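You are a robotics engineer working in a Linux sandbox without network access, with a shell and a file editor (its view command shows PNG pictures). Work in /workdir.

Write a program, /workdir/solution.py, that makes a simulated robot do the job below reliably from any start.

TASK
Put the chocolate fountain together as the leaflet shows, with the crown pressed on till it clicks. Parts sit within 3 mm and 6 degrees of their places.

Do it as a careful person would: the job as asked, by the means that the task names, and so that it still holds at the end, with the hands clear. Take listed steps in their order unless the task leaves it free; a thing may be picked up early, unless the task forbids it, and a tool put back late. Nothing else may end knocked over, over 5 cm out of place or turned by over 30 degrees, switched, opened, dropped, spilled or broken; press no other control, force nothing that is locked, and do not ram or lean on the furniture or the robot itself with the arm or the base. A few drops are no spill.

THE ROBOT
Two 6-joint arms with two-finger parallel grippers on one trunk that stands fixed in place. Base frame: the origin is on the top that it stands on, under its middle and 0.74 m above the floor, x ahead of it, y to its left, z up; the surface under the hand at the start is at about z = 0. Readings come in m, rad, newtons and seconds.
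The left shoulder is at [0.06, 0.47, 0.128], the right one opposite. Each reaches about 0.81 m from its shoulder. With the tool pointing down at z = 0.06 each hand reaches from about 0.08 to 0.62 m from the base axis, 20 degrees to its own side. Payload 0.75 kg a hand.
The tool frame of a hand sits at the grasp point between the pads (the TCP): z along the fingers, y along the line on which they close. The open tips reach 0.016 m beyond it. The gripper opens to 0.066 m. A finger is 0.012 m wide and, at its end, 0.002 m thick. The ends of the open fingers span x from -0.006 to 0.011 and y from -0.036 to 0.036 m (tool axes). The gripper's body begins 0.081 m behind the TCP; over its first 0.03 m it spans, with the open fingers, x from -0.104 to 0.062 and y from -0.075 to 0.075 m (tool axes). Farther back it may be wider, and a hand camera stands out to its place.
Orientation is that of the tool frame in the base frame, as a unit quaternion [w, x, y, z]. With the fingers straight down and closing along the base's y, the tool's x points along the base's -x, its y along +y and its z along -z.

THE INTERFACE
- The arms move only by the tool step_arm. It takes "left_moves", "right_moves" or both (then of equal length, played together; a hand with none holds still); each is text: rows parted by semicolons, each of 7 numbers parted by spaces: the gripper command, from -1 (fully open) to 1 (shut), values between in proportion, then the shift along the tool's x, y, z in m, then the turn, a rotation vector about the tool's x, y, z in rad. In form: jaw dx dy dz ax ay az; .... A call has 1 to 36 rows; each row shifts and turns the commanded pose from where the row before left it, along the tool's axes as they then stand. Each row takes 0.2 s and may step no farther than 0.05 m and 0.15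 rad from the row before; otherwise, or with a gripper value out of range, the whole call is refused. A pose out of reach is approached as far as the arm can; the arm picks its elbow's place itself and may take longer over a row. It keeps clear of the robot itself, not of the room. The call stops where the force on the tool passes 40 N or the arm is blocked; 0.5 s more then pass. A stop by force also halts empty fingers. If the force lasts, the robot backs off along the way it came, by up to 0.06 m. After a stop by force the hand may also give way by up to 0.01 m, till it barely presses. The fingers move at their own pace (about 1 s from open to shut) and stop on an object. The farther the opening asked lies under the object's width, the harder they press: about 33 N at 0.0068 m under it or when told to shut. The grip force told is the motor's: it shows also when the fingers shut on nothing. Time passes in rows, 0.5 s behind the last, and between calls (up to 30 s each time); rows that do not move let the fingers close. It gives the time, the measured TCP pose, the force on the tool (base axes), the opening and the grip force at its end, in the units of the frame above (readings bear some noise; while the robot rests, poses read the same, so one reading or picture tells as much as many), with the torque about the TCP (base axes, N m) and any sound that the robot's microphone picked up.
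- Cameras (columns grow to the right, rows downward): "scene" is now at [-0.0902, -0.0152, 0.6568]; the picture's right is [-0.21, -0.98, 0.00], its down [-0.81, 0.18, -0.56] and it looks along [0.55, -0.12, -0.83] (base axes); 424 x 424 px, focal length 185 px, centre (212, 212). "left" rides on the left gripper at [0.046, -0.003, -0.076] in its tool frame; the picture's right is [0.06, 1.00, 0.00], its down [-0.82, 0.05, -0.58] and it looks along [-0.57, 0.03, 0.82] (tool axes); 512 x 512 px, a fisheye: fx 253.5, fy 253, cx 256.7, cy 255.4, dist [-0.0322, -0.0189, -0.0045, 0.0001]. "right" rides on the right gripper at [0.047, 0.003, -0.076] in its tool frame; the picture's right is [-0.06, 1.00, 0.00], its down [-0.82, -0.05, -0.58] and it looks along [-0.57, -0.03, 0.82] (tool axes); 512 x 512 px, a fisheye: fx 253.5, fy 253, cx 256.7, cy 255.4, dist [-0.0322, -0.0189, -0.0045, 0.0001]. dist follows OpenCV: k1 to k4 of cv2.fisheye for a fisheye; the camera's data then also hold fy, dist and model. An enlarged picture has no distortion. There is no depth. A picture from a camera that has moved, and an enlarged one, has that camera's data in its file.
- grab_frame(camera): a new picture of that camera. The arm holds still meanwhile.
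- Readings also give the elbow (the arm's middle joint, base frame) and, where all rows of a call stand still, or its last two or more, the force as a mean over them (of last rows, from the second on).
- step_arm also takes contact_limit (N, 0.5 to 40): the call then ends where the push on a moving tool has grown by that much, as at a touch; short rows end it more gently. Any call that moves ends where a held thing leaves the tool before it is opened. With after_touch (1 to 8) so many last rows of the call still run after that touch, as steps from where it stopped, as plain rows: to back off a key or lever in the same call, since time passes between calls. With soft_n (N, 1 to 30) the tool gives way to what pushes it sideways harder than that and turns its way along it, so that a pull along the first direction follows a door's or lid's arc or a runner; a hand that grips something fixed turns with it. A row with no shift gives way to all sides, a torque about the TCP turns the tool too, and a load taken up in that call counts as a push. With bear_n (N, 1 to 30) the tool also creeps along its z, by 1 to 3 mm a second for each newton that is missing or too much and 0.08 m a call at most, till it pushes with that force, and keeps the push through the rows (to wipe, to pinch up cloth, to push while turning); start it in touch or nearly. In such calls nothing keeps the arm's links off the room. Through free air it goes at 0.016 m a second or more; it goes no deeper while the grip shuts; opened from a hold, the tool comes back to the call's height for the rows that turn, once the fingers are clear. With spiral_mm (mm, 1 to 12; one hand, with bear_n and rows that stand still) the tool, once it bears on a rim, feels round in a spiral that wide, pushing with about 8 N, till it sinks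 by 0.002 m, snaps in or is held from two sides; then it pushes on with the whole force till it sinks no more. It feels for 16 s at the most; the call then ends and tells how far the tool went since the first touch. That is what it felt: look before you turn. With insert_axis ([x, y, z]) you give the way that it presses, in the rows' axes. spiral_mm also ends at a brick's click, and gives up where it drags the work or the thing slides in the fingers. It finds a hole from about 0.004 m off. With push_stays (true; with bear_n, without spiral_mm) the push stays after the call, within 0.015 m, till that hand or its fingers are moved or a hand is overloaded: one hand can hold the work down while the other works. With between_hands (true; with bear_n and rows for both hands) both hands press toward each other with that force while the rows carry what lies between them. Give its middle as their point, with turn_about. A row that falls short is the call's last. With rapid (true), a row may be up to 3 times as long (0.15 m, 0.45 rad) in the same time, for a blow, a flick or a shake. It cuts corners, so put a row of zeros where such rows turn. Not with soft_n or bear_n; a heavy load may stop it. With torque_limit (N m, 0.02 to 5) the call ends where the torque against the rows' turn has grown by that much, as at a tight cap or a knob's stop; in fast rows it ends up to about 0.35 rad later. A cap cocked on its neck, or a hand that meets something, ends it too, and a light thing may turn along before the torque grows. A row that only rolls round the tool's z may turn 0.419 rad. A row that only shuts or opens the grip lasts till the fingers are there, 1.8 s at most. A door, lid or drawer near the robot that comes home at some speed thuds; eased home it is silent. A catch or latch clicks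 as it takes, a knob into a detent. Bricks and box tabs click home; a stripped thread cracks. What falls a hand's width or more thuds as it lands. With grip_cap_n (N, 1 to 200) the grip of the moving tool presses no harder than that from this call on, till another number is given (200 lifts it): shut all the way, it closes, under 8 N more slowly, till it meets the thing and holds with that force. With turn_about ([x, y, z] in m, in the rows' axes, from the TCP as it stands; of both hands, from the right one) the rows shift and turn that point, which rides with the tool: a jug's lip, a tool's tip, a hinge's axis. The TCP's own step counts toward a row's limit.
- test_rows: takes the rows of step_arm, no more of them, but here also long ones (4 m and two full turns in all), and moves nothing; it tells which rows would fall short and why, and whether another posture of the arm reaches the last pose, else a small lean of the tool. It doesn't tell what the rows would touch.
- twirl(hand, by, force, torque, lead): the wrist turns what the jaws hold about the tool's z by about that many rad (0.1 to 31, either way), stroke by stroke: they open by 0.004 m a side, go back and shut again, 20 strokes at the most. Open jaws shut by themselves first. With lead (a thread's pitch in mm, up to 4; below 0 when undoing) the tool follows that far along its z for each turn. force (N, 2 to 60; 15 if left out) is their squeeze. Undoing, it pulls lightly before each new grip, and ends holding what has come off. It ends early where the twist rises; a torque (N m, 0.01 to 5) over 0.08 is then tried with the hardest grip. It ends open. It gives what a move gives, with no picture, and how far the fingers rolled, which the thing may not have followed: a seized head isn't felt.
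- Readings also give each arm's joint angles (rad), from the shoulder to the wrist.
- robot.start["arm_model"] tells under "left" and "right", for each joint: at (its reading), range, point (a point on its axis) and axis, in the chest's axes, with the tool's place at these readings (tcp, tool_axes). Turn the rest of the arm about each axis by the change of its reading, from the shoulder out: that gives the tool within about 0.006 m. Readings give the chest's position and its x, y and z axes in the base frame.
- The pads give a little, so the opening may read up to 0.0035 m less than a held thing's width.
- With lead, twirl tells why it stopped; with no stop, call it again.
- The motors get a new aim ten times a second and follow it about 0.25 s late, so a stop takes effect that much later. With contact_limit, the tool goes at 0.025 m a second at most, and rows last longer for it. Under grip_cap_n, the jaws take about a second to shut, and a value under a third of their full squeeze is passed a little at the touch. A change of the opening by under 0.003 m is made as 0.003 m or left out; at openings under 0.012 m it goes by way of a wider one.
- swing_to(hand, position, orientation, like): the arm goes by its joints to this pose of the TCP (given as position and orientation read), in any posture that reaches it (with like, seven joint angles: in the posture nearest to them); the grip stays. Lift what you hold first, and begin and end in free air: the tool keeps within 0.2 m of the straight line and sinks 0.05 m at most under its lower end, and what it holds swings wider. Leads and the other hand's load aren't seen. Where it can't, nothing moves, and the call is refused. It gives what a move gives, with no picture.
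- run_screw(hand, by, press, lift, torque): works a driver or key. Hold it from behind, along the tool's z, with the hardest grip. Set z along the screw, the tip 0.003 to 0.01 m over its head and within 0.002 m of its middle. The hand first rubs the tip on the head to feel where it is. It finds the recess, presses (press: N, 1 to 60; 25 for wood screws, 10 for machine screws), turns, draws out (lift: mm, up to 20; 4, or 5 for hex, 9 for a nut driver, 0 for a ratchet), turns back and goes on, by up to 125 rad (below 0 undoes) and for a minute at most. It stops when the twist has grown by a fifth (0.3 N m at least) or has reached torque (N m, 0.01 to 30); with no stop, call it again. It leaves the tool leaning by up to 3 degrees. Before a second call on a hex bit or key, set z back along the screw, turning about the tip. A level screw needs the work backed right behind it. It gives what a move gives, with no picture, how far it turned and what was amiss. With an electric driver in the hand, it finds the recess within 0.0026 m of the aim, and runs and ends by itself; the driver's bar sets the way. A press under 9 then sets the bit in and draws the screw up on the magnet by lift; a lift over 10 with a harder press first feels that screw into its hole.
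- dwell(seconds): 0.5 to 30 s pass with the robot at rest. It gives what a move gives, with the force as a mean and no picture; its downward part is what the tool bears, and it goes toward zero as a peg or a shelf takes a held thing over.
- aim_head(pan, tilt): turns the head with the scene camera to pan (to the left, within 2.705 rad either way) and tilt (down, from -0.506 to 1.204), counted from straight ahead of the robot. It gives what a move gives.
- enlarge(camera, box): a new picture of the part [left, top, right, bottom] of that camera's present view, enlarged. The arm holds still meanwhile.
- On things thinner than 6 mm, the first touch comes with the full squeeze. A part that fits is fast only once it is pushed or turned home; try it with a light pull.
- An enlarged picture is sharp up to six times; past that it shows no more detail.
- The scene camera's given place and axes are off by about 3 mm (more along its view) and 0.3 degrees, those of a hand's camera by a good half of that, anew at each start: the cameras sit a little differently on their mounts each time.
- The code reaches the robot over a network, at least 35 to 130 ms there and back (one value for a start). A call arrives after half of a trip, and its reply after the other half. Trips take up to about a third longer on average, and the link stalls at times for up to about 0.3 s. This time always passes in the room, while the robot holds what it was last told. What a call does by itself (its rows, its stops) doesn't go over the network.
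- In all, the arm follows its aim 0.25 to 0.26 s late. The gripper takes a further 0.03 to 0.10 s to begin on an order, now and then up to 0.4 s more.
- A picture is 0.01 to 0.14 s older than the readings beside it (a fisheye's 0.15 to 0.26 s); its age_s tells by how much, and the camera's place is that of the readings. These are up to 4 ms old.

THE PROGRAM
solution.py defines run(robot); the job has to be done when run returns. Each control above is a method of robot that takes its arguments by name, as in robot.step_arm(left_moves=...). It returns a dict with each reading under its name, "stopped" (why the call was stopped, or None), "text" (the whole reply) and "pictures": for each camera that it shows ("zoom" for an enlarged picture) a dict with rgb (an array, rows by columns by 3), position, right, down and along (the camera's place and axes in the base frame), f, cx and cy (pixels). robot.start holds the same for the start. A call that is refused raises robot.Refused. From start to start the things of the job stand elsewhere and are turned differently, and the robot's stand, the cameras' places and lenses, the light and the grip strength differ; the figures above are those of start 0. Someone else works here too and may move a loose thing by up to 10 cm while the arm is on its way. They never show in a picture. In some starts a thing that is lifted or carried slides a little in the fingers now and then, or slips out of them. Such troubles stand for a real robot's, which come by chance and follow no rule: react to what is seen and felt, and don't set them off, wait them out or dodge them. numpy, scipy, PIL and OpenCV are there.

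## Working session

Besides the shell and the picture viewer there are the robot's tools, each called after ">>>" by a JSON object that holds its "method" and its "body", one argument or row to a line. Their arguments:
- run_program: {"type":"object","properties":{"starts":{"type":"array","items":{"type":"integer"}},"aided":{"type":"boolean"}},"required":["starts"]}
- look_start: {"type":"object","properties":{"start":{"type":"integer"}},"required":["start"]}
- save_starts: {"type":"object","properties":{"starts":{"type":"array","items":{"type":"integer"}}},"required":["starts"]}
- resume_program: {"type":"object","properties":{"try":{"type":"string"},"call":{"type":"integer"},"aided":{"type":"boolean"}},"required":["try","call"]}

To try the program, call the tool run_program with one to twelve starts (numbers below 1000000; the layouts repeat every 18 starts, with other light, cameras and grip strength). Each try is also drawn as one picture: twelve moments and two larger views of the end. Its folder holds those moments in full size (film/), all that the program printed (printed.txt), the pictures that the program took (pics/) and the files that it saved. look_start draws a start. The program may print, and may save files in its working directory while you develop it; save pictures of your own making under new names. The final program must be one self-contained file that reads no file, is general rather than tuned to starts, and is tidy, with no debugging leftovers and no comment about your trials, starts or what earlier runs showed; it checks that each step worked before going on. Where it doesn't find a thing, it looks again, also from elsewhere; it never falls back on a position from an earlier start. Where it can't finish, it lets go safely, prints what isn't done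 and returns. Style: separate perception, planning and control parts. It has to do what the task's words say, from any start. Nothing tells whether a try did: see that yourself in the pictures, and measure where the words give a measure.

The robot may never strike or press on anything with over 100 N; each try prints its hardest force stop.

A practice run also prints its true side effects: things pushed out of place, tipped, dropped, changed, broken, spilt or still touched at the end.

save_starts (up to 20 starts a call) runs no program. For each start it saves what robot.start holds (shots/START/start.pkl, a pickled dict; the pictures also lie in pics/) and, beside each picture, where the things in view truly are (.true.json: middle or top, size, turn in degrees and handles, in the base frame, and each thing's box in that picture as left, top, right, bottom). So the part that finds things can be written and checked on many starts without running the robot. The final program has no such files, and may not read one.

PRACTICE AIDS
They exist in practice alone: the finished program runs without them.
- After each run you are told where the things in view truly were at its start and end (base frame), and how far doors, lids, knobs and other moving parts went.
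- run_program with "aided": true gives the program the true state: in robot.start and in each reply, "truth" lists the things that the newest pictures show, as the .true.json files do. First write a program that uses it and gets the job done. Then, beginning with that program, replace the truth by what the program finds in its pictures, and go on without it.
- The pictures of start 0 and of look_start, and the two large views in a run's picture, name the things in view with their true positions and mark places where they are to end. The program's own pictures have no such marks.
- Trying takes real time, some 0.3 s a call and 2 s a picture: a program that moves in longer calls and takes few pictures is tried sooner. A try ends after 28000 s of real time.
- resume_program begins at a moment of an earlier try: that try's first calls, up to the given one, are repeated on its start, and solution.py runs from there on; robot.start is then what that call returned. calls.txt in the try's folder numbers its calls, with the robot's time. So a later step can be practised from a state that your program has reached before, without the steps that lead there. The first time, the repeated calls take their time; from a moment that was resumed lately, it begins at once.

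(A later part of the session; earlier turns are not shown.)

```bash
cd /workdir && cat src/h_eyes.py src/i_servo.py
```

```text
# ======================================================================================
# Perception: taking pictures, measuring things in them, and finding things
# ======================================================================================

def cylinder(T, radius, low, high):
    """Points round the z axis of T that frame a view; sizes in mm."""
    return apply(T, MM * np.array([(radius * np.cos(a), radius * np.sin(a), z)
                                   for a in np.arange(8) * np.pi / 4 for z in (low, high)]))


class Eyes:
    """Takes enlarged pictures and tells the belief what they show."""

    LEAST_SUPPORT, FAIR_SUPPORT, GOOD_SUPPORT = 0.3, 0.42, 0.55

    def __init__(self, link):
        self.link, self.world, self.belief = link, link.world, link.world.belief

    def aim_head(self, pan, tilt):
        self.link.call("aim_head", pan=pan, tilt=tilt)
        self.world.lenses["scene"] = Picture(self.link.call("grab_frame", camera="scene")["pictures"]["scene"])
        self.belief.frames["head"].T = self.world.lenses["scene"].stated

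    def enlarge(self, camera, box):
        reply = self.link.call("enlarge", camera=camera, box=[int(v) for v in box])
        data = reply["pictures"]["zoom"]
        if camera in HANDS:
            self.world.read_tool(camera, Picture(data).stated @ inv(self.world.mounts[camera]))
        return data

    def view(self, camera, points, doubt=0.0):
        """An enlarged picture that frames these points, or None if they are out of view."""
        lens = self.world.lenses[camera]
        seen = apply(inv(self.world.pose(camera)), points)
        pixels = lens.project(seen)
        pixels = pixels[lens.inside(pixels, 0) & (seen[:, 2] > 0.02)]
        if len(pixels) < 0.3 * len(points):
            return None
        border = 3 + 2.5 * doubt * lens.focal[0] / np.linalg.norm(seen.mean(0))
        side = np.clip(np.ptp(pixels, axis=0).max() + 2 * border, lens.size[0] / 7, 0.62 * lens.size[0])
        corner = np.clip((pixels.min(0) + pixels.max(0) - side) / 2, 0, lens.size - side)
        if lens.dist is not None:
            off = corner + side / 2 - lens.centre
            room = max(1.15 * lens.focal[0] - 0.707 * side, 0)
            corner -= off * max(1 - room / (np.linalg.norm(off) + 1e-9), 0)
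        corner, side = np.rint(corner), np.floor(side)
        return Picture(self.enlarge(camera, np.r_[corner, corner + side]))

    def doubt(self, name, camera):
        """The standard deviation of a thing's place across the camera's line of sight."""
        at = adjoint(pose(-SHAPES[name].middle))[:3]
        eye = unit(self.world.pose(camera, name)[:3, 3] - SHAPES[name].middle)
        at = (np.eye(3) - np.outer(eye, eye)) @ at
        return np.sqrt(np.linalg.eigvalsh(at @ self.belief.spread(name, camera) @ at.T)[-1])

    def fit(self, picture, camera, name, leap=0):
        """The thing's outline in the picture, if need be after a leap with that covariance."""
        found = match(picture, SHAPES[name], self.world.pose(name, camera),
                      self.belief.spread(name, camera) + leap, self.world.hidden(camera, name))
        return found if found and found.length > 50 and found.surprise < 5 else None

    def believe(self, camera, name, found):
        """Takes in a fit, allowing for the errors of the shape that do not average out."""
        middle = found.outline.points.mean(0)
        sight = middle - inv(found.M)[:3, 3]
        noise = scatter(0.05 + 0.25 / found.outline.scale / MM, 0.12)
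        noise[:3, :3] += 0.003 ** 2 * np.outer(sight, sight)
        noise = adjoint(pose(middle)) @ noise @ adjoint(pose(middle)).T
        soften = np.linalg.inv(np.eye(6) + found.information @ noise)
        self.belief.absorb(name, camera, found.M, soften @ found.information, soften @ found.pull)

    def measure(self, picture, camera, name, leap=None):
        """Fits one thing. If it matches poorly, it may have made a leap with that covariance."""
        found = self.fit(picture, camera, name)
        support = found.support if found else 0
        if leap is not None and support < self.GOOD_SUPPORT:
            wider = self.fit(picture, camera, name, leap)
            if wider and wider.support > max(support + 0.08, self.FAIR_SUPPORT):
                self.belief.loosen(name, leap)
                found, support = wider, wider.support
        if support < self.LEAST_SUPPORT:
            return False
        self.believe(camera, name, found)
        return True

    def look(self, camera, names, frame=None, leaps={}):
        """Measures the things in one picture, which frames the first of them unless other points
        are given. Returns the names of those that it shows."""
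        if frame is None:
            frame = apply(self.world.pose(names[0]), CLOUDS[names[0]][::7])
        picture = self.view(camera, frame, max(self.doubt(name, camera) for name in names))
        if picture is None:
            return []
        sizes = {name: len(Outline(picture, SHAPES[name], self.world.pose(name, camera),
                                   self.world.hidden(camera, name))) for name in names}
        return [name for name in sorted(names, key=lambda name: -sizes[name])
                if sizes[name] >= 12 and self.measure(picture, camera, name, leaps.get(name))]

    def find_turn(self, camera, name, feature, period):
        """Finds how a thing that is round but for one feature is turned about its axis."""
        picture = self.view(camera, apply(self.world.pose(name), feature.surface(10 * MM)))
        if picture is None or not self.measure(picture, camera, name):
            return False
        M, hidden = self.world.pose(name, camera), self.world.hidden(camera, name)
        turns = [pose(R=about_z(a)) for a in np.arange(0, period, 4 * DEG)]
        outlines = [Outline(picture, feature, M @ turn, hidden, gap=2) for turn in turns]
        scores = [outline.snap(outline.grain)[1].mean() if len(outline) else 0 for outline in outlines]
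        self.belief.turn(name, turns[np.argmax(scores)])
        self.belief.loosen(name, scatter(0, np.array([0, 0, 4])))
        return True

    def panorama(self, points, tile=106):
        """The scene camera's view of these points, pieced together from enlarged pictures."""
        lens = self.world.lenses["scene"]
        pixels = np.clip(lens.project(apply(inv(self.world.pose("scene")), points)), 0, lens.size)
        counts = np.clip(np.ceil(np.ptp(pixels, axis=0) / tile), 1, lens.size // tile).astype(int)
        corner = (pixels.min(0) + pixels.max(0) - counts * tile) / 2
        corner = np.rint(np.clip(corner, 0, lens.size - counts * tile))
        tiles = [[self.enlarge("scene", np.tile(corner + tile * np.array([i, k]), 2) + (0, 0, tile, tile))
                  for i in range(counts[0])] for k in range(counts[1])]
        return Picture({**tiles[0][0], "rgb": np.vstack([np.hstack([t["rgb"] for t in row]) for row in tiles])})


def standing(turns=(0,), height=0.0):
    return [pose((0, 0, height), about_z(a * DEG)) for a in turns]


class Finder:
    """Searches the table for things, by sweeping their outlines over a wide picture."""

    TABLE = np.array([[-0.12, -0.7], [0.74, 0.7]])
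    CELL = 0.1
    RESTS = {"leaflet": standing(range(-24, 25, 3)), "block": standing(range(0, 90, 9))}

    def __init__(self, eyes):
        self.eyes, self.world = eyes, eyes.world

    def overview(self):
        (x0, y0), (x1, y1) = self.TABLE
        return self.eyes.panorama(np.array([(x, y, z) for x, z in ((x0 + 0.1, 0), (x1, 0), (x1, 0.25))
                                            for y in (y0, y1)]))

    def vacant(self, name, T):
        """Whether a thing could rest at T without passing through another."""
        points = apply(T, CLOUDS[name][::5])
        others = [(ENVELOPES[other], self.world.pose(other)) for other in self.world.things if other != name]
        return all(np.mean(hull.distance(apply(inv(B), points)) < -3 * MM) < 0.05
                   for hull, B in others + self.world.fixtures())

    def sweep(self, picture, camera, name, rests, region, keep=6):
        """The poses on the table at which the thing's outline meets most edges."""
        C, hidden, found = inv(self.world.pose(camera)), self.world.hidden(camera, name), []
        cells = itertools.product(*(np.arange(a + self.CELL / 2, b + self.CELL / 2, self.CELL)
                                    for a, b in region.T))
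        for (x, y), rest in itertools.product(cells, rests):
            T = shifted(rest, (x, y, 0))
            outline = Outline(picture, SHAPES[name], C @ T, gap=4, most=90, border=-60)
            if len(outline) < 12:
                continue
            reach = 2.0 if name != "leaflet" else 4.0
            steps = np.linspace(-0.5, 0.5, int(self.CELL * outline.scale / (1.3 * reach)) + 2) * self.CELL
            shifts = np.array(list(itertools.product(steps, steps, [0])))
            seen = apply(C @ T, outline.points) + (shifts @ C[:3, :3].T)[:, None]
            scores = picture.score(picture.project(seen), outline.normals, reach).mean(1)
            found.append((scores.max(), shifted(T, shifts[scores.argmax()])))
        chosen = []
        for _, T in sorted(found, key=lambda item: -item[0]):
            fresh = all(np.abs(twist_between(B, T) / margins(15, 15, 12, 12)).max() > 1 for B in chosen)
            if fresh and self.vacant(name, T) and hidden(apply(C @ T, CLOUDS[name][::11])).mean() < 0.7:
                chosen.append(T)
                if len(chosen) == keep:
                    break
        return chosen

    def suppose(self, name, T, degrees=5.0):
        """Believes the thing to rest at T, give or take a slide and a turn on the table."""
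        self.world.place(name, T, self.world.slide(name, 4, degrees, T) + scatter(0.3, np.array([0.15, 0.15, 0])))

    def best(self, picture, camera, name, candidates, degrees=5.0):
        """The candidates, fitted to the picture and ranked by how well it bears them out."""
        ranked = []
        for T in candidates:
            self.suppose(name, T, degrees)
            found = self.eyes.fit(picture, camera, name)
            if found:
                ranked.append((found.support * found.outline.share ** 0.2, T, found))
        self.world.forget(name)
        return sorted(ranked, key=lambda item: -item[0])

    def find(self, picture, camera, name, rests=None, region=None):
        """Puts the thing into the world if the picture shows it and a closer one confirms that."""
        candidates = self.sweep(picture, camera, name, rests or self.RESTS.get(name, standing()),
                                self.TABLE if region is None else region)
        for score, T, found in self.best(picture, camera, name, candidates)[:2]:
            if score < self.eyes.FAIR_SUPPORT:
                break
            self.suppose(name, T)
            self.eyes.believe(camera, name, found)
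            if self.eyes.look(camera, [name]):
                return True
        self.world.forget(name)
        return False

    def find_on_peg(self, camera):
        """Finds the auger on its drying peg, which keeps it square to the block."""
        if "block" not in self.world.things:
            return False
        seats = standing((0, 90, 180, 270), 14 * MM)
        candidates = [self.world.pose("block") @ seat for seat in seats]
        picture = self.eyes.view(camera, apply(candidates[0], CLOUDS["auger"]), 3 * MM)
        for score, T, _ in (self.best(picture, camera, "auger", candidates, 2)[:1] if picture else []):
            if score > self.eyes.LEAST_SUPPORT:
                self.world.place("auger", inv(self.world.pose("block")) @ T, scatter(0.4, 1.0), "block")
                return self.eyes.measure(picture, camera, "auger")
        return False


# ======================================================================================
# Control: the link to the robot, and an arm with its soft, sticking joints
# ======================================================================================

class Link:
    """Passes calls to the robot and their readings to the world."""

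    def __init__(self, robot, world):
        self.robot, self.world, self.reply = robot, world, robot.start

    def call(self, control, **arguments):
        self.reply = getattr(self.robot, control)(**arguments)
        self.world.read(self.reply)
        return self.reply


class Arm:
    """Moves one arm. A joint rests anywhere within a dead band round its command less a sag;
    both are learnt as the arm moves, and added to the commands."""

    SAG = np.array([0.0, -0.6, -0.55, 0.0, -0.2, 0.0]) * DEG
    BAND = np.array([0.38, 0.55, 0.45, 0.2, 0.2, 0.2]) * DEG
    JITTER = np.array([0.06, 0.1, 0.14, 0.1, 0.12, 0.1]) * DEG
    DRIFT = np.array([0.05, 0.3, 0.2, 0.15, 0.15, 0.15]) * DEG
    SUBSETS = [np.array(s) for s in itertools.product((False, True), repeat=6)]

    def __init__(self, link, hand):
        self.link, self.world, self.hand = link, link.world, hand
        self.kinematics = self.world.kinematics[hand]
        self.command = read_pose(link.reply, hand)
        self.jaw = -1.0
        self.friction = np.c_[self.SAG, self.BAND]
        self.doubt = np.array([np.diag([d, 0.25 * b]) ** 2 for d, b in zip(self.DRIFT, self.BAND)])

    @property
    def q(self):
        return self.world.joints(self.hand)

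    def play(self, commands, **options):
        """Commands these tool poses, one a row; tells whether all were played."""
        commands = self.within_row_limits(commands)
        for first in range(0, len(commands), 36):
            rows = []
            for T in commands[first:first + 36]:
                rows.append(" ".join(f"{v:.6f}" for v in (self.jaw, *twist_between(self.command, T))))
                self.command = T
            reply = self.link.call("step_arm", **{self.hand + "_moves": ";".join(rows)}, **options)
            if reply["stopped"]:
                self.command = self.kinematics.tool(self.q + self.friction[:, 0])
                return False
        return True

    def anchor(self):
        """Gives the arm a command that is known outright, where it stands; rows only ever add to it."""
        self.command = self.kinematics.tool(self.q + self.friction[:, 0])
        x, y, z, w = Rotation.from_matrix(self.command[:3, :3]).as_quat()
        self.link.call("swing_to", hand=self.hand, position=self.command[:3, 3].tolist(),
                       orientation=[float(v) for v in (w, x, y, z)])

    def relax(self):
        """Ends any push, leaving the arm where it is."""
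        self.play([self.kinematics.tool(self.q + self.friction[:, 0])])

    def pace(self, corners, stride):
        """Joint readings for rows along a polyline of them, easing in and out of each piece."""
        rows = []
        for a, b in zip(corners, corners[1:]):
            poses = [self.kinematics.tool(q) for q in np.linspace(a, b, 9)]
            moves = np.array([twist_between(A, B) for A, B in zip(poses, poses[1:])])
            size = max(8 * np.linalg.norm(moves[:, :3], axis=1).max() / stride,
                       8 * np.linalg.norm(moves[:, 3:], axis=1).max() / 0.11, np.abs(b - a).max() / 0.15)
            count = int(np.ceil(size * 1.25 + 1e-6))
            t = np.arange(1, count + 1) / count
            rows += [a + s * (b - a) for s in t - 0.25 * np.sin(2 * np.pi * t) / (2 * np.pi)]
        return np.array(rows)

    def follow(self, waypoints, stride=0.035, touching=False):
        """Goes through the joint readings. Joints that move are pulled through their dead bands."""
        start, goal = self.q, waypoints[-1]
        rows = self.pace([start] + list(waypoints), stride)
        ways = np.sign(np.diff(np.vstack([start, rows]), axis=0).round(7))
        sag, band = self.friction.T
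        commands = list(rows + sag + ways * band)
        commands += [commands[-1]] * 3 + [goal + sag]
        done = self.play([self.kinematics.tool(q) for q in commands])
        travel = np.linalg.norm(goal - start)
        self.doubt[:, 0, 0] += self.DRIFT ** 2 * min(travel / 0.5 + 0.02, 1.5)
        if done and not touching:
            self.learn(goal, start, ways[-1])
        return done

    def within_row_limits(self, commands):
        result, before = [], self.command
        for T in commands:
            twist = twist_between(before, T)
            count = int(max(np.linalg.norm(twist[:3]) / 0.049, np.linalg.norm(twist[3:]) / 0.148)) + 1
            result += [nudge(before, twist * k / count) for k in range(1, count)] + [T]
            before = T
        return result

    def learn(self, goal, start, ways):
        for j in np.flatnonzero(ways):
            miss = goal[j] - self.q[j]
            if ways[j] * (self.q[j] - start[j]) < 0.03 * DEG:
                miss += ways[j] * self.JITTER[j]
            h = np.array([1, ways[j]])
            gain = self.doubt[j] @ h / (h @ self.doubt[j] @ h + self.JITTER[j] ** 2)
            self.friction[j] += gain * np.clip(miss, -DEG, DEG)
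            self.doubt[j] -= np.outer(gain, h @ self.doubt[j])
        self.friction[:, 1] = np.clip(self.friction[:, 1], 0.4 * self.BAND, 2 * self.BAND)

    def error(self, goal, point, q=None):
        """How far a point of the tool, and the tool's axes, are from where the pose `goal` has them."""
        T = self.world.tool(self.hand, q)
        return np.r_[apply(goal, point) - apply(T, point), rotvec(goal[:3, :3] @ T[:3, :3].T)]

    def thrifty(self, goal, point, tolerance, start):
        """Joint readings that bring the tool from `start` to `goal`. Each joint that moves adds some
        jitter, so those that are not needed stay put."""
        def jacobian(q):
            T = self.world.tool(self.hand, q)
            bare = self.kinematics.tool(q)
            return self.kinematics.jacobian(q, bare[:3, 3] + T[:3, :3] @ point) / tolerance[:, None]

        A, miss = jacobian(start), self.error(goal, point, start) / tolerance

        def cost(used):
            rest = miss - A[:, used] @ np.linalg.lstsq(A[:, used], miss, rcond=None)[0]
            return rest @ rest + 0.5 * ((A[:, used] * self.JITTER[used]) ** 2).sum()

        used, q = min(self.SUBSETS[1:], key=cost), start.copy()
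        for _ in range(3):
            q[used] += np.linalg.lstsq(jacobian(q)[:, used], self.error(goal, point, q) / tolerance,
                                       rcond=None)[0]
        return q

    def step(self, goal, point, tolerance, stride=0.01, touching=False):
        """One straight move of the tool to the pose `goal`."""
        T = self.world.tool(self.hand)
        twist = twist_between(T, goal)
        count = int(np.linalg.norm(twist[:3]) / 0.03) + 1
        waypoints = [self.world.solve(self.hand, nudge(T, twist * k / count)) for k in range(1, count + 1)]
        if any(q is None for q in waypoints):
            raise Setback("a pose is out of reach")
        if count == 1:
            waypoints = [self.thrifty(goal, point, tolerance, self.q)]
        return self.follow(waypoints, stride, touching)

    def settle(self, goal, point, tolerance, tries=5):
        """Steps towards `goal` until the readings agree with it."""
        for _ in range(tries):
            if within(self.error(goal, point), tolerance):
                return True
            self.step(goal, point, tolerance)
        return within(self.error(goal, point), tolerance)

    def set_jaw(self, gap):
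        """Opens or shuts the fingers to a gap; at zero they squeeze with all their force."""
        self.jaw = float(np.clip(1 - 2 * gap / WIDE_OPEN, -1, 1))
        self.play([self.command])
        self.doubt[:, 0, 0] += 0.3 * self.DRIFT ** 2
```

```bash
cd /workdir && cat src/j_plan.py src/k_job.py
```

```text
# ======================================================================================
# Planning: the leaflet's steps, grasps, viewpoints and routes
# ======================================================================================

@dataclasses.dataclass
class Step:
    """One step of the leaflet; lengths in mm.

    The part ends `seat` above the foot of the part `on`. `holds` gives, for each way to hold it,
    the height of the fingertips on it and its width there; `tilts` the tool's tilts, best first.
    Each of the `gates` is a height above the seat at which it is lined up, and how closely.
    Its bore begins at the height `mouth`, and leaves it `play` to the sides when it is seated."""
    part: str
    on: str
    seat: float
    holds: tuple
    tilts: tuple
    gates: tuple
    mouth: float = 0.0
    play: float = 0.3


STEPS = (
    Step("basin", "base", 70, ((4.5, 36.5),), (25, 15, 32), ((48, 2.5), (17, 0.8))),
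    Step("auger", "base", 83, ((132, 12),), (40, 30, 50, 20), ((45, 2.0), (23, 0.3))),
    Step("tower", "basin", 2, ((90, 40.8), (54, 46.8)), (50, 57, 63, 43),
         ((195, 2.5), (135, 1.2), (60, 1.0), (18, 0.8)), play=0.8),
    Step("large tier", "tower", 29, ((25, 53),), (45, 52, 38, 58), ((168, 2.5), (80, 1.5), (40, 0.6)), 21),
    Step("middle tier", "tower", 65, ((25, 47),), (45, 38, 52, 58), ((132, 2.5), (84, 1.2), (40, 0.6)), 21),
    Step("small tier", "tower", 101, ((25, 41),), (45, 38, 52, 58), ((96, 2.5), (48, 0.5)), 21),
    Step("crown", "tower", 158.6, ((8, 54),), (35, 45, 25, 55), ((40, 2.0), (11, 0.4)), play=0.15),
    Step("guide", "crown", 2.45, ((19, 17.8),), (35, 45, 25, 55), ((42, 2.0), (24, 0.8), (11, 0.6)), play=0.2),
)


@dataclasses.dataclass
class Grasp:
    """How a hand holds an upright part, and from which bearings it fetches and fits it."""
    hand: str
    tips: float
    width: float
    tilt: float
    fetch: float = 0.0
    fit: float = 0.0

    def tool(self, foot, bearing, back=0.0):
        """The tool's pose for a part whose foot is at that point."""
        c, s = np.cos(self.tilt), np.sin(self.tilt)
        at = about_z(bearing) @ (-max(16 * s - 5.5 * c - 3, 0), 0, self.tips + 16 * c + 5.5 * s)
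        return pose(foot + at * MM, tool_axes(bearing, self.tilt)) @ pose((0, 0, -back))

    @property
    def opening(self):
        return min((self.width + 22) * MM, WIDE_OPEN)


def bearing_of(T):
    """The bearing to which a tool with a level closing line is raised."""
    return np.arctan2(-T[0, 1], T[1, 1])


class Planner:
    """Chooses poses and routes that keep the arms clear of everything known."""

    WALL = 0.76
    ROOM = 0.025
    APPROACH = 0.08

    def __init__(self, world):
        self.world = world

    def obstacles(self, hand, but=(), other_arm=True):
        world, other = self.world, other_hand(hand)
        things = [apply(world.pose(name), CLOUDS[name]) for name in world.things
                  if name not in but and name != world.load(hand)]
        hulls = world.fixtures([other]) + (world.arm(other) if other_arm else [])
        return np.vstack(things + [apply(T, hull.cloud) for hull, T in hulls])

    def clearance(self, hand, q, points, gap=None, load=None, table=True):
        """The least distance of an arm, and of a load (name, pose in the tool), from the points, the
        wall, the table and its own stand; larger distances than 0.06 m are not told apart."""
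        *pieces, upper_arm, forearm = self.world.arm(hand, q, gap)
        if load:
            pieces.append((ENVELOPES[load[0]], self.world.tool(hand, q) @ load[1]))
        corners = np.vstack([apply(T, hull.corners) for hull, T in pieces])
        least = min(0.06, self.WALL - corners[:, 0].max(), corners[:, 2].min() if table else 1)
        own = np.vstack([apply(T, hull.cloud) for hull, T in self.world.fixtures([hand])[1:] + [upper_arm]])
        for group, cloud in ((pieces + [upper_arm, forearm], points), (pieces, own)):
            for hull, T in group:
                off = cloud - apply(T, hull.middle)
                near = np.einsum("ij,ij->i", off, off) < (hull.reach + least) ** 2
                if near.any():
                    least = min(least, hull.distance(apply(inv(T), cloud[near])).min())
        return least

    def strain(self, hand, q):
        """How awkward a posture is; infinite near the limits of the joints and of the reach."""
        if self.world.kinematics[hand].slack(q) < 5 * DEG or q[4] < 13 * DEG or q[2] < 30 * DEG:
            return np.inf
        elbow, roll, pitch, spin = q[2:] / DEG
        return ((roll / 90) ** 2 + (spin / 150) ** 2 + (max(32 - pitch, 0) / 16) ** 2
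                + (max(55 - elbow, 0) / 25) ** 2)

    def cost(self, hand, poses, points, gap, least=0.004):
        """The cost of taking the open hand through these poses."""
        postures = [self.world.solve(hand, T) for T in poses]
        strain = max(self.strain(hand, q) for q in postures)
        if strain == np.inf:
            return strain
        room = min(self.clearance(hand, q, points, gap, table=False) for q in postures)
        low = min(apply(T, HAND_CAMERA.corners)[:, 2].min() for T in poses)
        return np.inf if min(room, low) < least else strain + (max(0.02 - min(room, low), 0) / 0.01) ** 2

    def seat(self, step):
        """The foot of the step's part when it is in its place."""
        return apply(self.world.pose(step.on), UP * step.seat * MM)

    def fetch_cost(self, grasp, part, bearing, points):
        foot = self.world.pose(part)[:3, 3]
        poses = [grasp.tool(foot, bearing, back) for back in (0, 0.035, self.APPROACH)]
        return self.cost(grasp.hand, poses + [grasp.tool(foot + 0.04 * UP, bearing)], points, grasp.opening)

    def fit_cost(self, grasp, step, bearing, points):
        seat, top = self.seat(step), step.gates[0][0] * MM
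        poses = [grasp.tool(seat + h * UP, bearing) for h in (0, top / 3, top)]
        poses += [grasp.tool(seat, bearing, back) for back in (0.03, self.APPROACH)]
        cost = self.cost(grasp.hand, poses, points, grasp.width * MM + 0.008, least=0.002)
        if cost < np.inf:
            pieces = self.world.arm(grasp.hand, self.world.solve(grasp.hand, poses[1]))
            cost += 0.7 * self.blocks(pieces, self.world.pose("scene")[:3, 3], seat + 0.03 * UP)
        return cost

    @staticmethod
    def blocks(pieces, eye, target):
        """Whether any of the pieces, fingers aside, is in the way of a view."""
        around = target + 0.02 * np.vstack([np.eye(3), -np.eye(3)])
        return any(hull.hides(apply(inv(T), eye), apply(inv(T), around)).any()
                   for hull, T in pieces if hull not in FINGERS.values())

    def grasps(self, step):
        """The ways to fetch and fit the step's part with one hand, best first."""
        world, found = self.world, []
        square = wrap(heading(world.pose(step.on)) - heading(world.pose(step.part)), np.pi / 2)
        turn = square if step.part == "auger" else 0
        for hand, (k, hold), (n, tilt) in itertools.product(HANDS, enumerate(step.holds), enumerate(step.tilts)):
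            grasp, points = Grasp(hand, *hold, tilt * DEG), self.obstacles(hand, [step.part], other_arm=False)
            bearings = np.arange(36) * 10 * DEG
            fits = np.array([self.fit_cost(grasp, step, b + turn, points) for b in bearings])
            if fits.min() == np.inf:
                continue
            fetches = np.array([self.fetch_cost(grasp, step.part, b, points) for b in bearings])
            costs = fetches[:, None] * 0.6 + fits[None] + 0.3 * n + k
            if step.part == "auger":
                costs[np.subtract.outer(range(36), range(36)) % 9 != 0] = np.inf
            a, b = np.unravel_index(costs.argmin(), costs.shape)
            if costs[a, b] < np.inf:
                found.append((costs[a, b], dataclasses.replace(grasp, fetch=bearings[a], fit=bearings[b] + turn)))
        return [grasp for _, grasp in sorted(found, key=lambda item: item[0])]

    def viewpoint(self, hand, target, avoid=(), across=None):
        """A posture in which the hand's camera sees a point, clear of the pieces `avoid`, and looking
        across the bearing `across` if it can."""
        world, points = self.world, self.obstacles(hand)
        points = np.vstack([points] + [apply(T, hull.cloud) for hull, T in avoid])
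        straight, scene, options = world.kinematics[hand].bearing(target), world.pose("scene")[:3, 3], []
        for turn, rise, far in itertools.product(range(-75, 76, 15), (18, 28, 40, 55), (0.19, 0.23, 0.28, 0.35)):
            bearing = straight + turn * DEG
            eye = target - far * about_z(bearing) @ about_y(rise * DEG)[:, 0]
            T = pose(eye, tool_axes(bearing, (62 - rise) * DEG)) @ pose(-world.mounts[hand][:3, 3])
            q = world.solve(hand, T)
            cost = 0.3 * self.strain(hand, q) + far / 0.15 + rise / 30
            if across is not None:
                cost += 1.5 * np.cos(bearing - across) ** 2
            options.append((cost, q, eye))
        for cost, q, eye in sorted(options, key=lambda item: item[0]):
            if (cost < np.inf and self.clearance(hand, q, points, WIDE_OPEN) > 0.035
                    and not self.blocks(avoid, eye, target) and not self.blocks(world.arm(hand, q), scene, target)):
                return q
        return None

    def rest(self, hand, waist=None, tilt=25 * DEG, height=0.32):
        """The folded posture of an arm, turned outwards unless `waist` is given."""
        kinematics = self.world.kinematics[hand]
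        waist = 0.35 * np.sign(kinematics.shoulder[1]) if waist is None else waist
        at = kinematics.shoulder * (1, 1, 0) + about_z(waist) @ (0.14 + 0.2 * np.sin(tilt), 0, height)
        return kinematics.solve(pose(at, tool_axes(waist, tilt)))

    def route(self, hand, goal, ignore=()):
        """Postures that lead from the present one to `goal`: the shortest clear way over a few
        raised and folded ones."""
        world, start = self.world, self.world.joints(hand)
        name = world.load(hand)
        load = name and (name, world.pose(name, hand + " tool"))
        points, nodes = self.obstacles(hand, ignore), [start, goal]
        for q in (start, goal):
            T, inwards = world.tool(hand, q), about_z(q[0]) @ (-1, 0, 0)
            tilt = np.clip(np.arccos(-T[2, 2]), 0, 60 * DEG)
            nodes += [world.solve(hand, shifted(T, up * UP + back * inwards))
                      for up, back in ((0.05, 0), (0.12, 0), (0.2, 0), (0.05, 0.1), (0.12, 0.1), (0.22, 0.1))]
            aside = wrap(bearing_of(T) - world.kinematics[hand].bearing(T[:3, 3]))
            if abs(aside) > 45 * DEG:
                nodes += [world.solve(hand, shifted(turned(T, -share * aside * UP, T[:3, 3]), up * UP))
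                          for share, up in ((0.3, 0.12), (0.3, 0.2), (0.6, 0.2), (0.6, 0.28))]
            nodes += [self.rest(hand, q[0], tilt, height) for height in (0.32, 0.44)]
        nodes = nodes[:2] + [q for q in nodes[2:] if self.strain(hand, q) < np.inf]
        ends = [(q, self.clearance(hand, q, points, load=load)) for q in (start, goal)]
        weights = np.array([2, 2, 1.5, 0.4, 0.6, 0.3])

        def clear(a, b, room):
            for q in np.linspace(a, b, int(np.linalg.norm((a - b) * weights) / 0.09) + 3)[1:-1]:
                needed = min([room] + [have - 0.003 + 0.04 * np.linalg.norm((q - end) * weights)
                                       for end, have in ends])
                if self.clearance(hand, q, points, load=load) < needed:
                    return False
                if load and abs(lean(world.tool(hand, q) @ load[1]) - lean(world.pose(name))) > 35 * DEG:
                    return False
            return True

        for room in (self.ROOM, 0.4 * self.ROOM):
            queue, reached = [(0.0, [0])], set()
            while queue:
                length, path = heapq.heappop(queue)
                if path[-1] in reached or (len(path) > 1 and not clear(nodes[path[-2]], nodes[path[-1]], room)):
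                    continue
                if path[-1] == 1:
                    return [nodes[k] for k in path[1:]]
                reached.add(path[-1])
                for k in set(range(len(nodes))) - reached:
                    stretch = np.linalg.norm((nodes[k] - nodes[path[-1]]) * weights) + 0.1
                    heapq.heappush(queue, (length + stretch, path + [k]))
        return None


# ======================================================================================
# Control: the job
# ======================================================================================

class Workshop:
    """What all steps share: the robot's arms and eyes, the planner, and the parts fitted so far."""

    def __init__(self, robot):
        self.world = World(robot.start)
        self.belief, self.link = self.world.belief, Link(robot, self.world)
        self.eyes, self.planner = Eyes(self.link), Planner(self.world)
        self.finder = Finder(self.eyes)
        self.arms = {hand: Arm(self.link, hand) for hand in HANDS}
        self.stack = ["base"]

    def travel(self, hand, goal):
        route = None if goal is None else self.planner.route(hand, goal)
        if route is None:
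            raise Setback(f"no clear way for the {hand} arm")
        if not self.arms[hand].follow(route):
            raise Setback(f"the {hand} arm was stopped on its way")

    def park(self, hand):
        rest = self.planner.rest(hand)
        if np.abs(self.arms[hand].q - rest).max() > 5 * DEG:
            self.travel(hand, rest)

    def survey(self):
        """Folds the arms out of view and finds everything."""
        for hand, arm in self.arms.items():
            arm.anchor()
            raised = self.world.solve(hand, shifted(self.world.tool(hand), 0.04 * UP))
            arm.follow([q for q in (raised, self.planner.rest(hand, arm.q[0]), self.planner.rest(hand))
                        if q is not None])
        self.eyes.aim_head(0.0, 1.05)
        picture = self.finder.overview()
        for name in ("base", "basin", "leaflet", "large tier", "middle tier", "small tier", "block", "tower",
                     "crown", "guide"):
            self.finder.find(picture, "scene", name)
        self.finder.find_on_peg("scene")
        self.eyes.find_turn("scene", "base", SHAFT, 90 * DEG)


class Fitting:
    """One attempt to fetch a part and fit it."""

    def __init__(self, shop, step, grasp):
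        self.shop, self.step, self.grasp = shop, step, grasp
        self.world, self.belief, self.eyes = shop.world, shop.belief, shop.eyes
        self.part, self.hand, self.arm = step.part, grasp.hand, shop.arms[grasp.hand]
        self.tool, self.watcher = self.hand + " tool", None

    def run(self):
        self.fetch()
        self.carry()
        self.insert()
        self.let_go()

    def sight(self):
        """Looks at the part with the hand's camera, before it is gripped."""
        mover = self.world.parent(self.part) or self.part
        names = list(dict.fromkeys([self.part, mover]))
        frame = np.vstack([apply(self.world.pose(name), CLOUDS[name][::7]) for name in names])
        if self.part not in self.eyes.look(self.hand, names, frame, {mover: self.world.slide(mover, 15, 10)}):
            raise Setback(f"the {self.part} is not where it was")

    def fetch(self):
        def target(back):
            return self.grasp.tool(self.world.pose(self.part)[:3, 3], self.grasp.fetch, back)

        self.shop.park(other_hand(self.hand))
        self.arm.set_jaw(self.grasp.opening)
        self.shop.travel(self.hand, self.world.solve(self.hand, target(Planner.APPROACH)))
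        for back, tolerance in ((0.035, margins(2, 2, 1.5, 3)), (0, margins(1.2, 1.2, 1, 3))):
            self.sight()
            self.arm.settle(target(back), np.zeros(3), tolerance)
        self.sight()
        self.arm.settle(target(0), np.zeros(3), margins(1.0, 1.2, 1, 3))
        self.arm.set_jaw(0)
        if abs(self.world.gaps[self.hand] / MM - self.grasp.width + 1.5) > 4:
            raise Setback(f"the fingers have not got the {self.part}")
        self.take_hold()
        self.arm.step(shifted(self.world.tool(self.hand), 0.04 * UP), np.zeros(3), margins(1, 2, 1, 3))
        self.check_hold(2, 3)

    def take_hold(self):
        """From now on the part moves with the tool, midway between the fingers."""
        self.belief.loosen(self.part, self.world.wobble(self.part, 1.5, 1.5, self.grasp.tips + 8))
        self.belief.attach(self.part, self.tool)
        G, point = self.world.pose(self.part, self.tool), UP * (self.grasp.tips + 8) * MM
        h = np.r_[G[1, :3], np.cross(point, G[1, :3])] / (0.4 * MM)
        self.belief.absorb(self.part, self.tool, G, np.outer(h, h), -h * apply(G, point)[1] / (0.4 * MM))

    def check_hold(self, mm, degrees, others=()):
        """Looks at how the part lies in the fingers, as it may have slid by about so much."""
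        height = self.grasp.tips + 8
        self.belief.loosen(self.part, self.world.wobble(self.part, mm, degrees, height))
        frame = cylinder(self.world.pose(self.part), min(ENVELOPES[self.part].reach / MM, 40), -15, 45)
        leaps = {self.part: self.world.wobble(self.part, 5, 8, height)}
        if self.part not in self.eyes.look(self.hand, [self.part, *others], frame, leaps):
            raise Setback(f"the {self.part} is not seen in the hand")

    def goal(self, height):
        """The tool's pose that holds the part upright so far (m) above its seat."""
        back = self.world.pose(self.tool, self.part)
        yaw = self.grasp.fit - bearing_of(back)
        if self.part == "auger":
            yaw += wrap(heading(self.world.pose("base")) - yaw, np.pi / 2)
        mouth = apply(self.world.pose(self.step.on), UP * ((self.step.seat + self.step.mouth) * MM + height))
        return pose(mouth - UP * self.step.mouth * MM, about_z(yaw)) @ back

    def mouth(self):
        """The mouth of the part's bore, in the tool's frame."""
        return apply(self.world.pose(self.part, self.tool), UP * self.step.mouth * MM)

    def height(self):
        """How far the part is above its seat."""
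        return self.world.pose(self.part, self.step.on)[2, 3] - self.step.seat * MM

    def tolerance(self, across):
        slender = self.part in ("tower", "auger")
        return margins(across, 2.0, 0.5 if slender else 1.0, 1.0 if self.part == "auger" else 8)

    def carry(self):
        """Takes the part to its first gate, and the other hand's camera to where it can watch."""
        shop, other = self.shop, other_hand(self.hand)
        shop.travel(self.hand, self.world.solve(self.hand, self.goal(self.step.gates[0][0] * MM)))
        self.check_hold(3, 4)
        seated = self.goal(0)
        postures = [self.world.solve(self.hand, T) for T in (seated, seated @ pose((0, 0, -Planner.APPROACH)))]
        avoid = [piece for q in postures if q is not None for piece in self.world.arm(self.hand, q)]
        target = shop.planner.seat(self.step) + UP * (self.step.gates[-1][0] + self.step.mouth) * MM
        viewpoint = shop.planner.viewpoint(other, target, avoid, self.grasp.fit)
        if viewpoint is not None:
            shop.arms[other].set_jaw(WIDE_OPEN)
            shop.travel(other, viewpoint)
            self.watcher = other

    def observe(self):
        """Looks at the part and what it is to go on, with all cameras."""
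        stack = self.shop.stack
        self.check_hold(0.7, 0.7, stack)
        radius = np.abs(ENVELOPES[self.part].corners[:, 0]).max() / MM
        frame = cylinder(self.world.pose(self.part), np.clip(radius, 25, 60), -45, 45)
        for camera in filter(None, ("scene", self.watcher)):
            self.eyes.look(camera, [self.part] + stack, frame)

    def line_up(self, height, across):
        tolerance = self.tolerance(across)
        for _ in range(5):
            self.observe()
            error = self.arm.error(self.goal(height), self.mouth())
            if within(error, tolerance):
                return
            near = within(error, margins(2 * across, 4, 2, 10))
            if self.arm.settle(self.goal(height), self.mouth(), 0.8 * tolerance) and near:
                return

    def lower(self, height, across):
        """Lowers the part in short strokes; tells whether it got down to that height."""
        strokes = int((self.height() - height) / 0.024) + 1
        for aim in np.linspace(self.height(), height, strokes + 1)[1:]:
            self.arm.step(self.goal(aim), self.mouth(), self.tolerance(across), stride=0.005, touching=aim < 0)
            if self.height() > max(aim, 0) + 0.003:
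                return False
        return True

    def insert(self):
        gates = [(height * MM, across) for height, across in self.step.gates]
        for (height, across), (below, _) in zip(gates, gates[1:] + [(-0.003, 0)]):
            for _ in range(4):
                self.line_up(height, across)
                if self.lower(below, across):
                    break
                self.belief.loosen(self.tool, scatter(1, 0.3))
                self.observe()
                self.arm.step(self.goal(height), self.mouth(), self.tolerance(across))
            else:
                raise Setback(f"the {self.part} does not go down")
        self.belief.loosen(self.tool, scatter(1, 0.3))
        self.observe()

    def let_go(self):
        self.arm.relax()
        self.arm.set_jaw(min((self.grasp.width + 12) * MM, WIDE_OPEN))
        self.belief.attach(self.part, self.step.on)
        self.belief.loosen(self.part, self.world.wobble(self.part, 1.0, 1.0))
        self.arm.step(self.world.tool(self.hand) @ pose((0, 0, -Planner.APPROACH)), np.zeros(3), margins(1, 1, 1, 3))
        for camera in filter(None, (self.hand, "scene", self.watcher)):
            self.eyes.look(camera, [self.part] + self.shop.stack)
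        T = self.world.pose(self.part, self.step.on)
        if np.linalg.norm(T[:3, 3] - UP * self.step.seat * MM) > 2.5 * MM or lean(T) > 4 * DEG:
            raise Setback(f"the {self.part} is not seated")
        self.shop.stack.append(self.part)


def run(robot):
    shop = Workshop(robot)
    shop.survey()
    for step in STEPS:
        Fitting(shop, step, shop.planner.grasps(step)[0]).run()
    for hand in HANDS:
        shop.park(hand)
```

```bash
cd /workdir && cat dev/trace.py dev/lib.py dev/t10.py build.sh mont.py
```

```text
# ---- development only ----
import pickle, json, os, traceback, time as _time
class Trace:
    lines=[]; calls=0; log=[]; pic=None; t0=_time.time(); base=0; truth={}; fits=[]
    @classmethod
    def say(c,*a):
        c.lines.append(f'[{c.calls}] '+' '.join(str(x) for x in a))
    @classmethod
    def flush(c):
        c.save_pic();open('trace.txt','w').write('\n'.join(c.lines)+'\n'); pickle.dump(c.log,open('log.pkl','wb'));pickle.dump(c.fits,open('fits.pkl','wb'))
    @classmethod
    def save_pic(c):
        if c.pic is not None: cv2.imwrite('o_%04d_%s.jpg'%(c.pic[0],c.pic[1]),c.pic[3][...,::-1],[1,80]);c.pic=None
np.set_printoptions(precision=2,suppress=True,linewidth=200)
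def _wrap(cls,name):
    def deco(f):
        old=getattr(cls,name);setattr(cls,name,lambda self,*a,**k:f(old,self,*a,**k))
    return deco
def _u(e): return np.r_[e[:3]/MM,e[3:]/DEG]
@_wrap(Link,'call')
def _(old,self,control,**kw):
    r=old(self,control,**kw);Trace.calls+=1
    Trace.log.append(dict(n=Trace.calls,call=control,kw=kw,reply={k:v for k,v in r.items() if k!='pictures'},cams={c:{k:v for k,v in p.items() if k!='rgb'} for c,p in r['pictures'].items()}))
    for t in r.get('truth',[]): Trace.truth[t['name']]=t
    if r['stopped']: Trace.say('STOPPED',r['stopped'])
    for l in r['text'].split('\n'):
        if any(w in l.lower() for w in ('click','thud','sound','crack','heard')): Trace.say('SOUND',l)
    return r
@_wrap(Eyes,'fit')
def _(old,self,picture,camera,name,*a):
    M0=self.world.pose(name,camera);f=old(self,picture,camera,name,*a)
    if picture.size[0]<600:
        if Trace.pic is None or Trace.pic[2] is not picture:
            Trace.save_pic();k=700/picture.size[0]
            Trace.pic=(Trace.calls,camera,picture,cv2.resize((255*(picture.rgb/255.)**.7).astype(np.uint8),None,fx=k,fy=k,interpolation=cv2.INTER_CUBIC))
            cv2.putText(Trace.pic[3],'%d %s'%(Trace.calls,camera),(5,20),0,.7,(255,255,0),2)
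        o=f.outline if f else Outline(picture,SHAPES[name],M0,self.world.hidden(camera,name));k=700/picture.size[0]
        if len(o):
            for u,w in zip(o.pixels,o.snap(o.grain)[1]): cv2.circle(Trace.pic[3],tuple(np.rint(((u+.5)*k-.5)*8).astype(int)),9,((0,255,0) if w>.2 else (255,0,0)) if f else (0,128,255),-1,cv2.LINE_AA,3)
        if f: Trace.fits.append(dict(n=Trace.calls,camera=camera,name=name,M=f.M,support=f.support,held=self.world.parent(name),others={n:self.world.pose(n,camera) for n in self.world.things},tools={h:(self.world.pose(h+' tool',camera),self.world.gaps[h]) for h in HANDS}))
    Trace.say('      fit',camera,name,'LEAP' if a else '','none' if not f else 'sup %.2f len %.0f share %.2f surprise %.1f scale %.1f'%(f.support,f.length,f.outline.share,f.surprise,f.outline.scale/1e3),'' if not f else _u(f.twist))
    return f
@_wrap(Arm,'follow')
def _(old,self,w,*a,**k):
    q0=self.q;r=old(self,w,*a,**k);T=self.kinematics.tool(w[-1]);A=self.kinematics.tool(self.q)
    Trace.say('    move',self.hand,len(w),'dq',(w[-1]-q0)/DEG,'miss',(self.q-w[-1])/DEG,(A[:3,3]-T[:3,3])/MM,'F',self.link.reply.get(self.hand+'_ft_force'));return r
@_wrap(Arm,'set_jaw')
def _(old,self,g):
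    old(self,g);Trace.say('    jaw',self.hand,g,self.world.gaps[self.hand],self.link.reply.get(self.hand+'_grip_force'))
@_wrap(Fitting,'observe')
def _(old,self):
    old(self);e=_u(-self.arm.error(self.goal(0),self.mouth()));S=self.belief.spread(self.part,self.step.on)
    Trace.say('  OBS',self.part,'off',e,'sd',_u(np.sqrt(S.diagonal())))
@_wrap(Fitting,'lower')
def _(old,self,h,a):
    Trace.say('  LOWER from',_u(-self.arm.error(self.goal(0),self.mouth())));r=old(self,h,a);Trace.say('  LOWERED',self.part,h/MM,r,_u(-self.arm.error(self.goal(0),self.mouth())));return r
@_wrap(Fitting,'check_hold')
def _(old,self,*a):
    old(self,*a);G=self.world.pose(self.part,self.tool);N=inv(self.grasp.tool(np.zeros(3),0));p=UP*(self.grasp.tips+8)*MM
    Trace.say('    hold',(apply(G,p)-apply(N,p))/MM,swing(N[:3,2],G[:3,2])/DEG,'gap',self.world.gaps[self.hand])
for _n in ('fetch','carry','insert','let_go'):
    def _mk(n):
        @_wrap(Fitting,n)
        def _(old,self):
            Trace.say('==',n,self.part,self.grasp if n=='fetch' else '','t %.0f'%(_time.time()-Trace.t0))
            try: return old(self)
            finally:
                if n=='let_go':
                    T=self.world.pose(self.part,self.step.on);t=Trace.truth.get({'guide':'auger guide'}.get(self.part,self.part),{})
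                    Trace.say('RESULT',self.part,(T[:3,3]-UP*self.step.seat*MM)/MM,'lean %.1f'%(lean(T)/DEG),t.get('foot_top_z'),t.get('centre'),t.get('tilt'))
    _mk(_n)
@_wrap(Fitting,'run')
def _(old,self):
    s=self.shop;robot,reply=s.link.robot,s.link.reply;s.link.robot=s.link.reply=None
    try: pickle.dump(_dump(s),open('state_%04d.pkl'%Trace.calls,'wb'))
    finally: s.link.robot,s.link.reply=robot,reply
    return old(self)
def _dump(s):
    b=s.belief;w=s.world
    return dict(calls=Trace.calls,P=b.P,slots=b.slots,frames={k:(f.parent,f.T,getattr(f,'q',None),getattr(f,'offsets',None)) for k,f in b.frames.items()},things=list(w.things),gaps=w.gaps,mounts=w.mounts,
        lenses={k:(l.size,l.stated,l.focal,l.centre,l.dist) for k,l in w.lenses.items()},kin={h:vars(k) for h,k in w.kinematics.items()},stack=list(s.stack),arms={h:(a.command,a.jaw,a.friction,a.doubt) for h,a in s.arms.items()})
def _load(robot,d):
    class R: pass
    fake=R();fake.start=pickle.load(open('/workdir/shots/0/start.pkl','rb'));s=Workshop(fake);s.link.robot=robot;s.link.reply=robot.start;b=s.belief;w=s.world
    for h,v in d['kin'].items(): vars(w.kinematics[h]).update(v)
    b.P,b.slots=d['P'],d['slots']
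    for k,(p,T,q,o) in d['frames'].items():
        if q is None: b.frames[k]=Frame(p,T)
        else: b.frames[k].q,b.frames[k].offsets=q,o
    w.things,w.gaps,w.mounts,s.stack=d['things'],d['gaps'],d['mounts'],d['stack']
    for k,v in d['lenses'].items(): l=w.lenses[k];l.size,l.stated,l.focal,l.centre,l.dist=v
    for h,v in d['arms'].items(): a=s.arms[h];a.command,a.jaw,a.friction,a.doubt=v
    Trace.calls=d['calls'];return s
_run=run
def run(robot):
    try: _run(robot)
    except Exception: Trace.say('EXC',traceback.format_exc()[-700:])
    finally:
        Trace.say('END t %.0f cpu %.0f'%(_time.time()-Trace.t0,_time.process_time()));Trace.flush()
        print('\n'.join(l[:700] for l in Trace.lines if any(k in l for k in('RESULT','EXC','END','STOPPED','SOUND','SETBACK')))[-1400:])
import sys,os,glob,json,pickle,time
sys.path.insert(0,'/workdir')
from PIL import Image
from mont import mont
for _f in sorted(glob.glob('/workdir/src/[a-z]_*.py')): exec(compile(open(_f).read(),_f,'exec'),globals())
np.set_printoptions(precision=2,suppress=True,linewidth=200)
TN={'base':'fountain base','guide':'auger guide','block':'drying peg'}
def truths(layout):
    T={}
    for f in glob.glob(f'/workdir/shots/{layout%18}/pics/*.true.json'):
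        for t in json.load(open(f))['things']: T[t['name']]=t
    return T
def true_pose(t):
    R=about_z((t['yaw']+(90 if t['name']=='leaflet' else 0))*DEG)
    return pose(np.array(t['centre'])*(1,1,0)+UP*t['foot_top_z'][0],R)
def draw(P,outlines,size=512,gamma=0.7):
    k=size/P.size[0];im=cv2.resize((255*(P.rgb/255.)**gamma).astype(np.uint8),None,fx=k,fy=k,interpolation=cv2.INTER_CUBIC)
    for o in outlines:
        if o is None or not len(o): continue
        off,w=o.snap(o.grain)
        for u,ww in zip(o.pixels,w): cv2.circle(im,tuple(np.rint(((u+0.5)*k-0.5)*8).astype(int)),7,(0,255,0) if ww>0.2 else (255,0,0),-1,cv2.LINE_AA,3)
    return Image.fromarray(im)
def as_data(rgb,stated,focal,centre):
    return dict(rgb=rgb,position=stated[:3,3],right=stated[:3,0],down=stated[:3,1],along=stated[:3,2],f=focal[0],cx=centre[0]+.5,cy=centre[1]+.5)
from lib import *
def true_world(i):
    w=World(pickle.load(open(f'/workdir/shots/{i}/start.pkl','rb')));TT=truths(i)
    for n in SHAPES:
        t=TT.get(TN.get(n,n)) or dict(name='leaflet',centre=[.67,.2,0],yaw=-90,foot_top_z=[0]);w.place(n,true_pose(t),scatter(1,1))
    P=Planner(w)
    for h in HANDS: w.belief.frames[h+' joints'].q=P.rest(h)
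    return w,P
def setq(w,h,q): w.belief.frames[h+' joints'].q=q
if __name__=='__main__':
  for i in map(int,sys.argv[1:]):
    w,P=true_world(i);print('start',i)
    for st in STEPS:
        t=time.time();G=P.grasps(st);t=time.time()-t
        if not G: print('  ',st.part,'NONE')
        else:
            g=G[0];h=g.hand;o=other_hand(h);foot=w.pose(st.part)[:3,3];seat=P.seat(st);t1=time.time()
            r1=P.route(h,w.solve(h,g.tool(foot,g.fetch,P.APPROACH)));qp=w.solve(h,g.tool(foot,g.fetch));setq(w,h,qp);w.gaps[h]=g.width*MM
            w.belief.attach(st.part,h+' tool');setq(w,h,w.solve(h,g.tool(foot+.04*UP,g.fetch)))
            qt=w.solve(h,g.tool(seat+st.gates[0][0]*MM*UP,g.fit));r2=P.route(h,qt);setq(w,h,qt)
            qs=w.solve(h,g.tool(seat,g.fit));avoid=w.arm(h,qs)+w.arm(h,w.solve(h,g.tool(seat,g.fit,P.APPROACH)))+[(ENVELOPES[st.part],pose(seat))]*0
            tg=seat+st.gates[-1][0]*MM*UP;v=P.viewpoint(o,tg,avoid,g.fit);r3=v is not None and P.route(o,v)
            vv=''
            if v is not None:
                e=apply(w.tool(o,v),w.mounts[o][:3,3])-tg;vv=f'far {np.linalg.norm(e):.2f} rise {np.arcsin(unit(e)[2])/DEG:.0f} across {abs(wrap(np.arctan2(-e[1],-e[0])-g.fit))/DEG:.0f}'
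            print(f'   {st.part:11s} n={len(G)} {h:5s} tips {g.tips} tilt {g.tilt/DEG:.0f} pick {np.round(qp[2:5]/DEG)} fit {np.round(qs[2:5]/DEG)} top {np.round(qt[2:5]/DEG)} routes {r1 and len(r1)} {r2 and len(r2)} {r3 and len(r3)} {vv} t {t:.1f} {time.time()-t1:.1f}')
            setq(w,h,P.rest(h));w.gaps[h]=.066
        w.place(st.part,pose(UP*st.seat*MM),scatter(1,1),st.on)
#!/bin/sh
# build.sh [extra dev files...]
cd /workdir && cat src/[a-z]_*.py "$@" > solution.py && python -c "import ast;ast.parse(open('solution.py').read())" && wc -l solution.py
import sys
from PIL import Image
def mont(files,out,cols=3,size=None,rot=False):
    ims=[Image.open(f).convert('RGB') if isinstance(f,str) else f for f in files]
    if rot: ims=[i.rotate(180) for i in ims]
    if size: ims=[i.resize((size,int(size*i.height/i.width)),Image.LANCZOS) for i in ims]
    w=max(i.width for i in ims);h=max(i.height for i in ims)
    W=Image.new('RGB',(w*min(cols,len(ims)),h*((len(ims)+cols-1)//cols)))
    for k,i in enumerate(ims): W.paste(i,((k%cols)*w,(k//cols)*h))
    W.save(out)
if __name__=='__main__':
    mont(sys.argv[4:],sys.argv[1],int(sys.argv[2]),int(sys.argv[3]) or None)
```

```bash
cd /workdir && ./build.sh dev/trace.py
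```

```text
1929 solution.py
```

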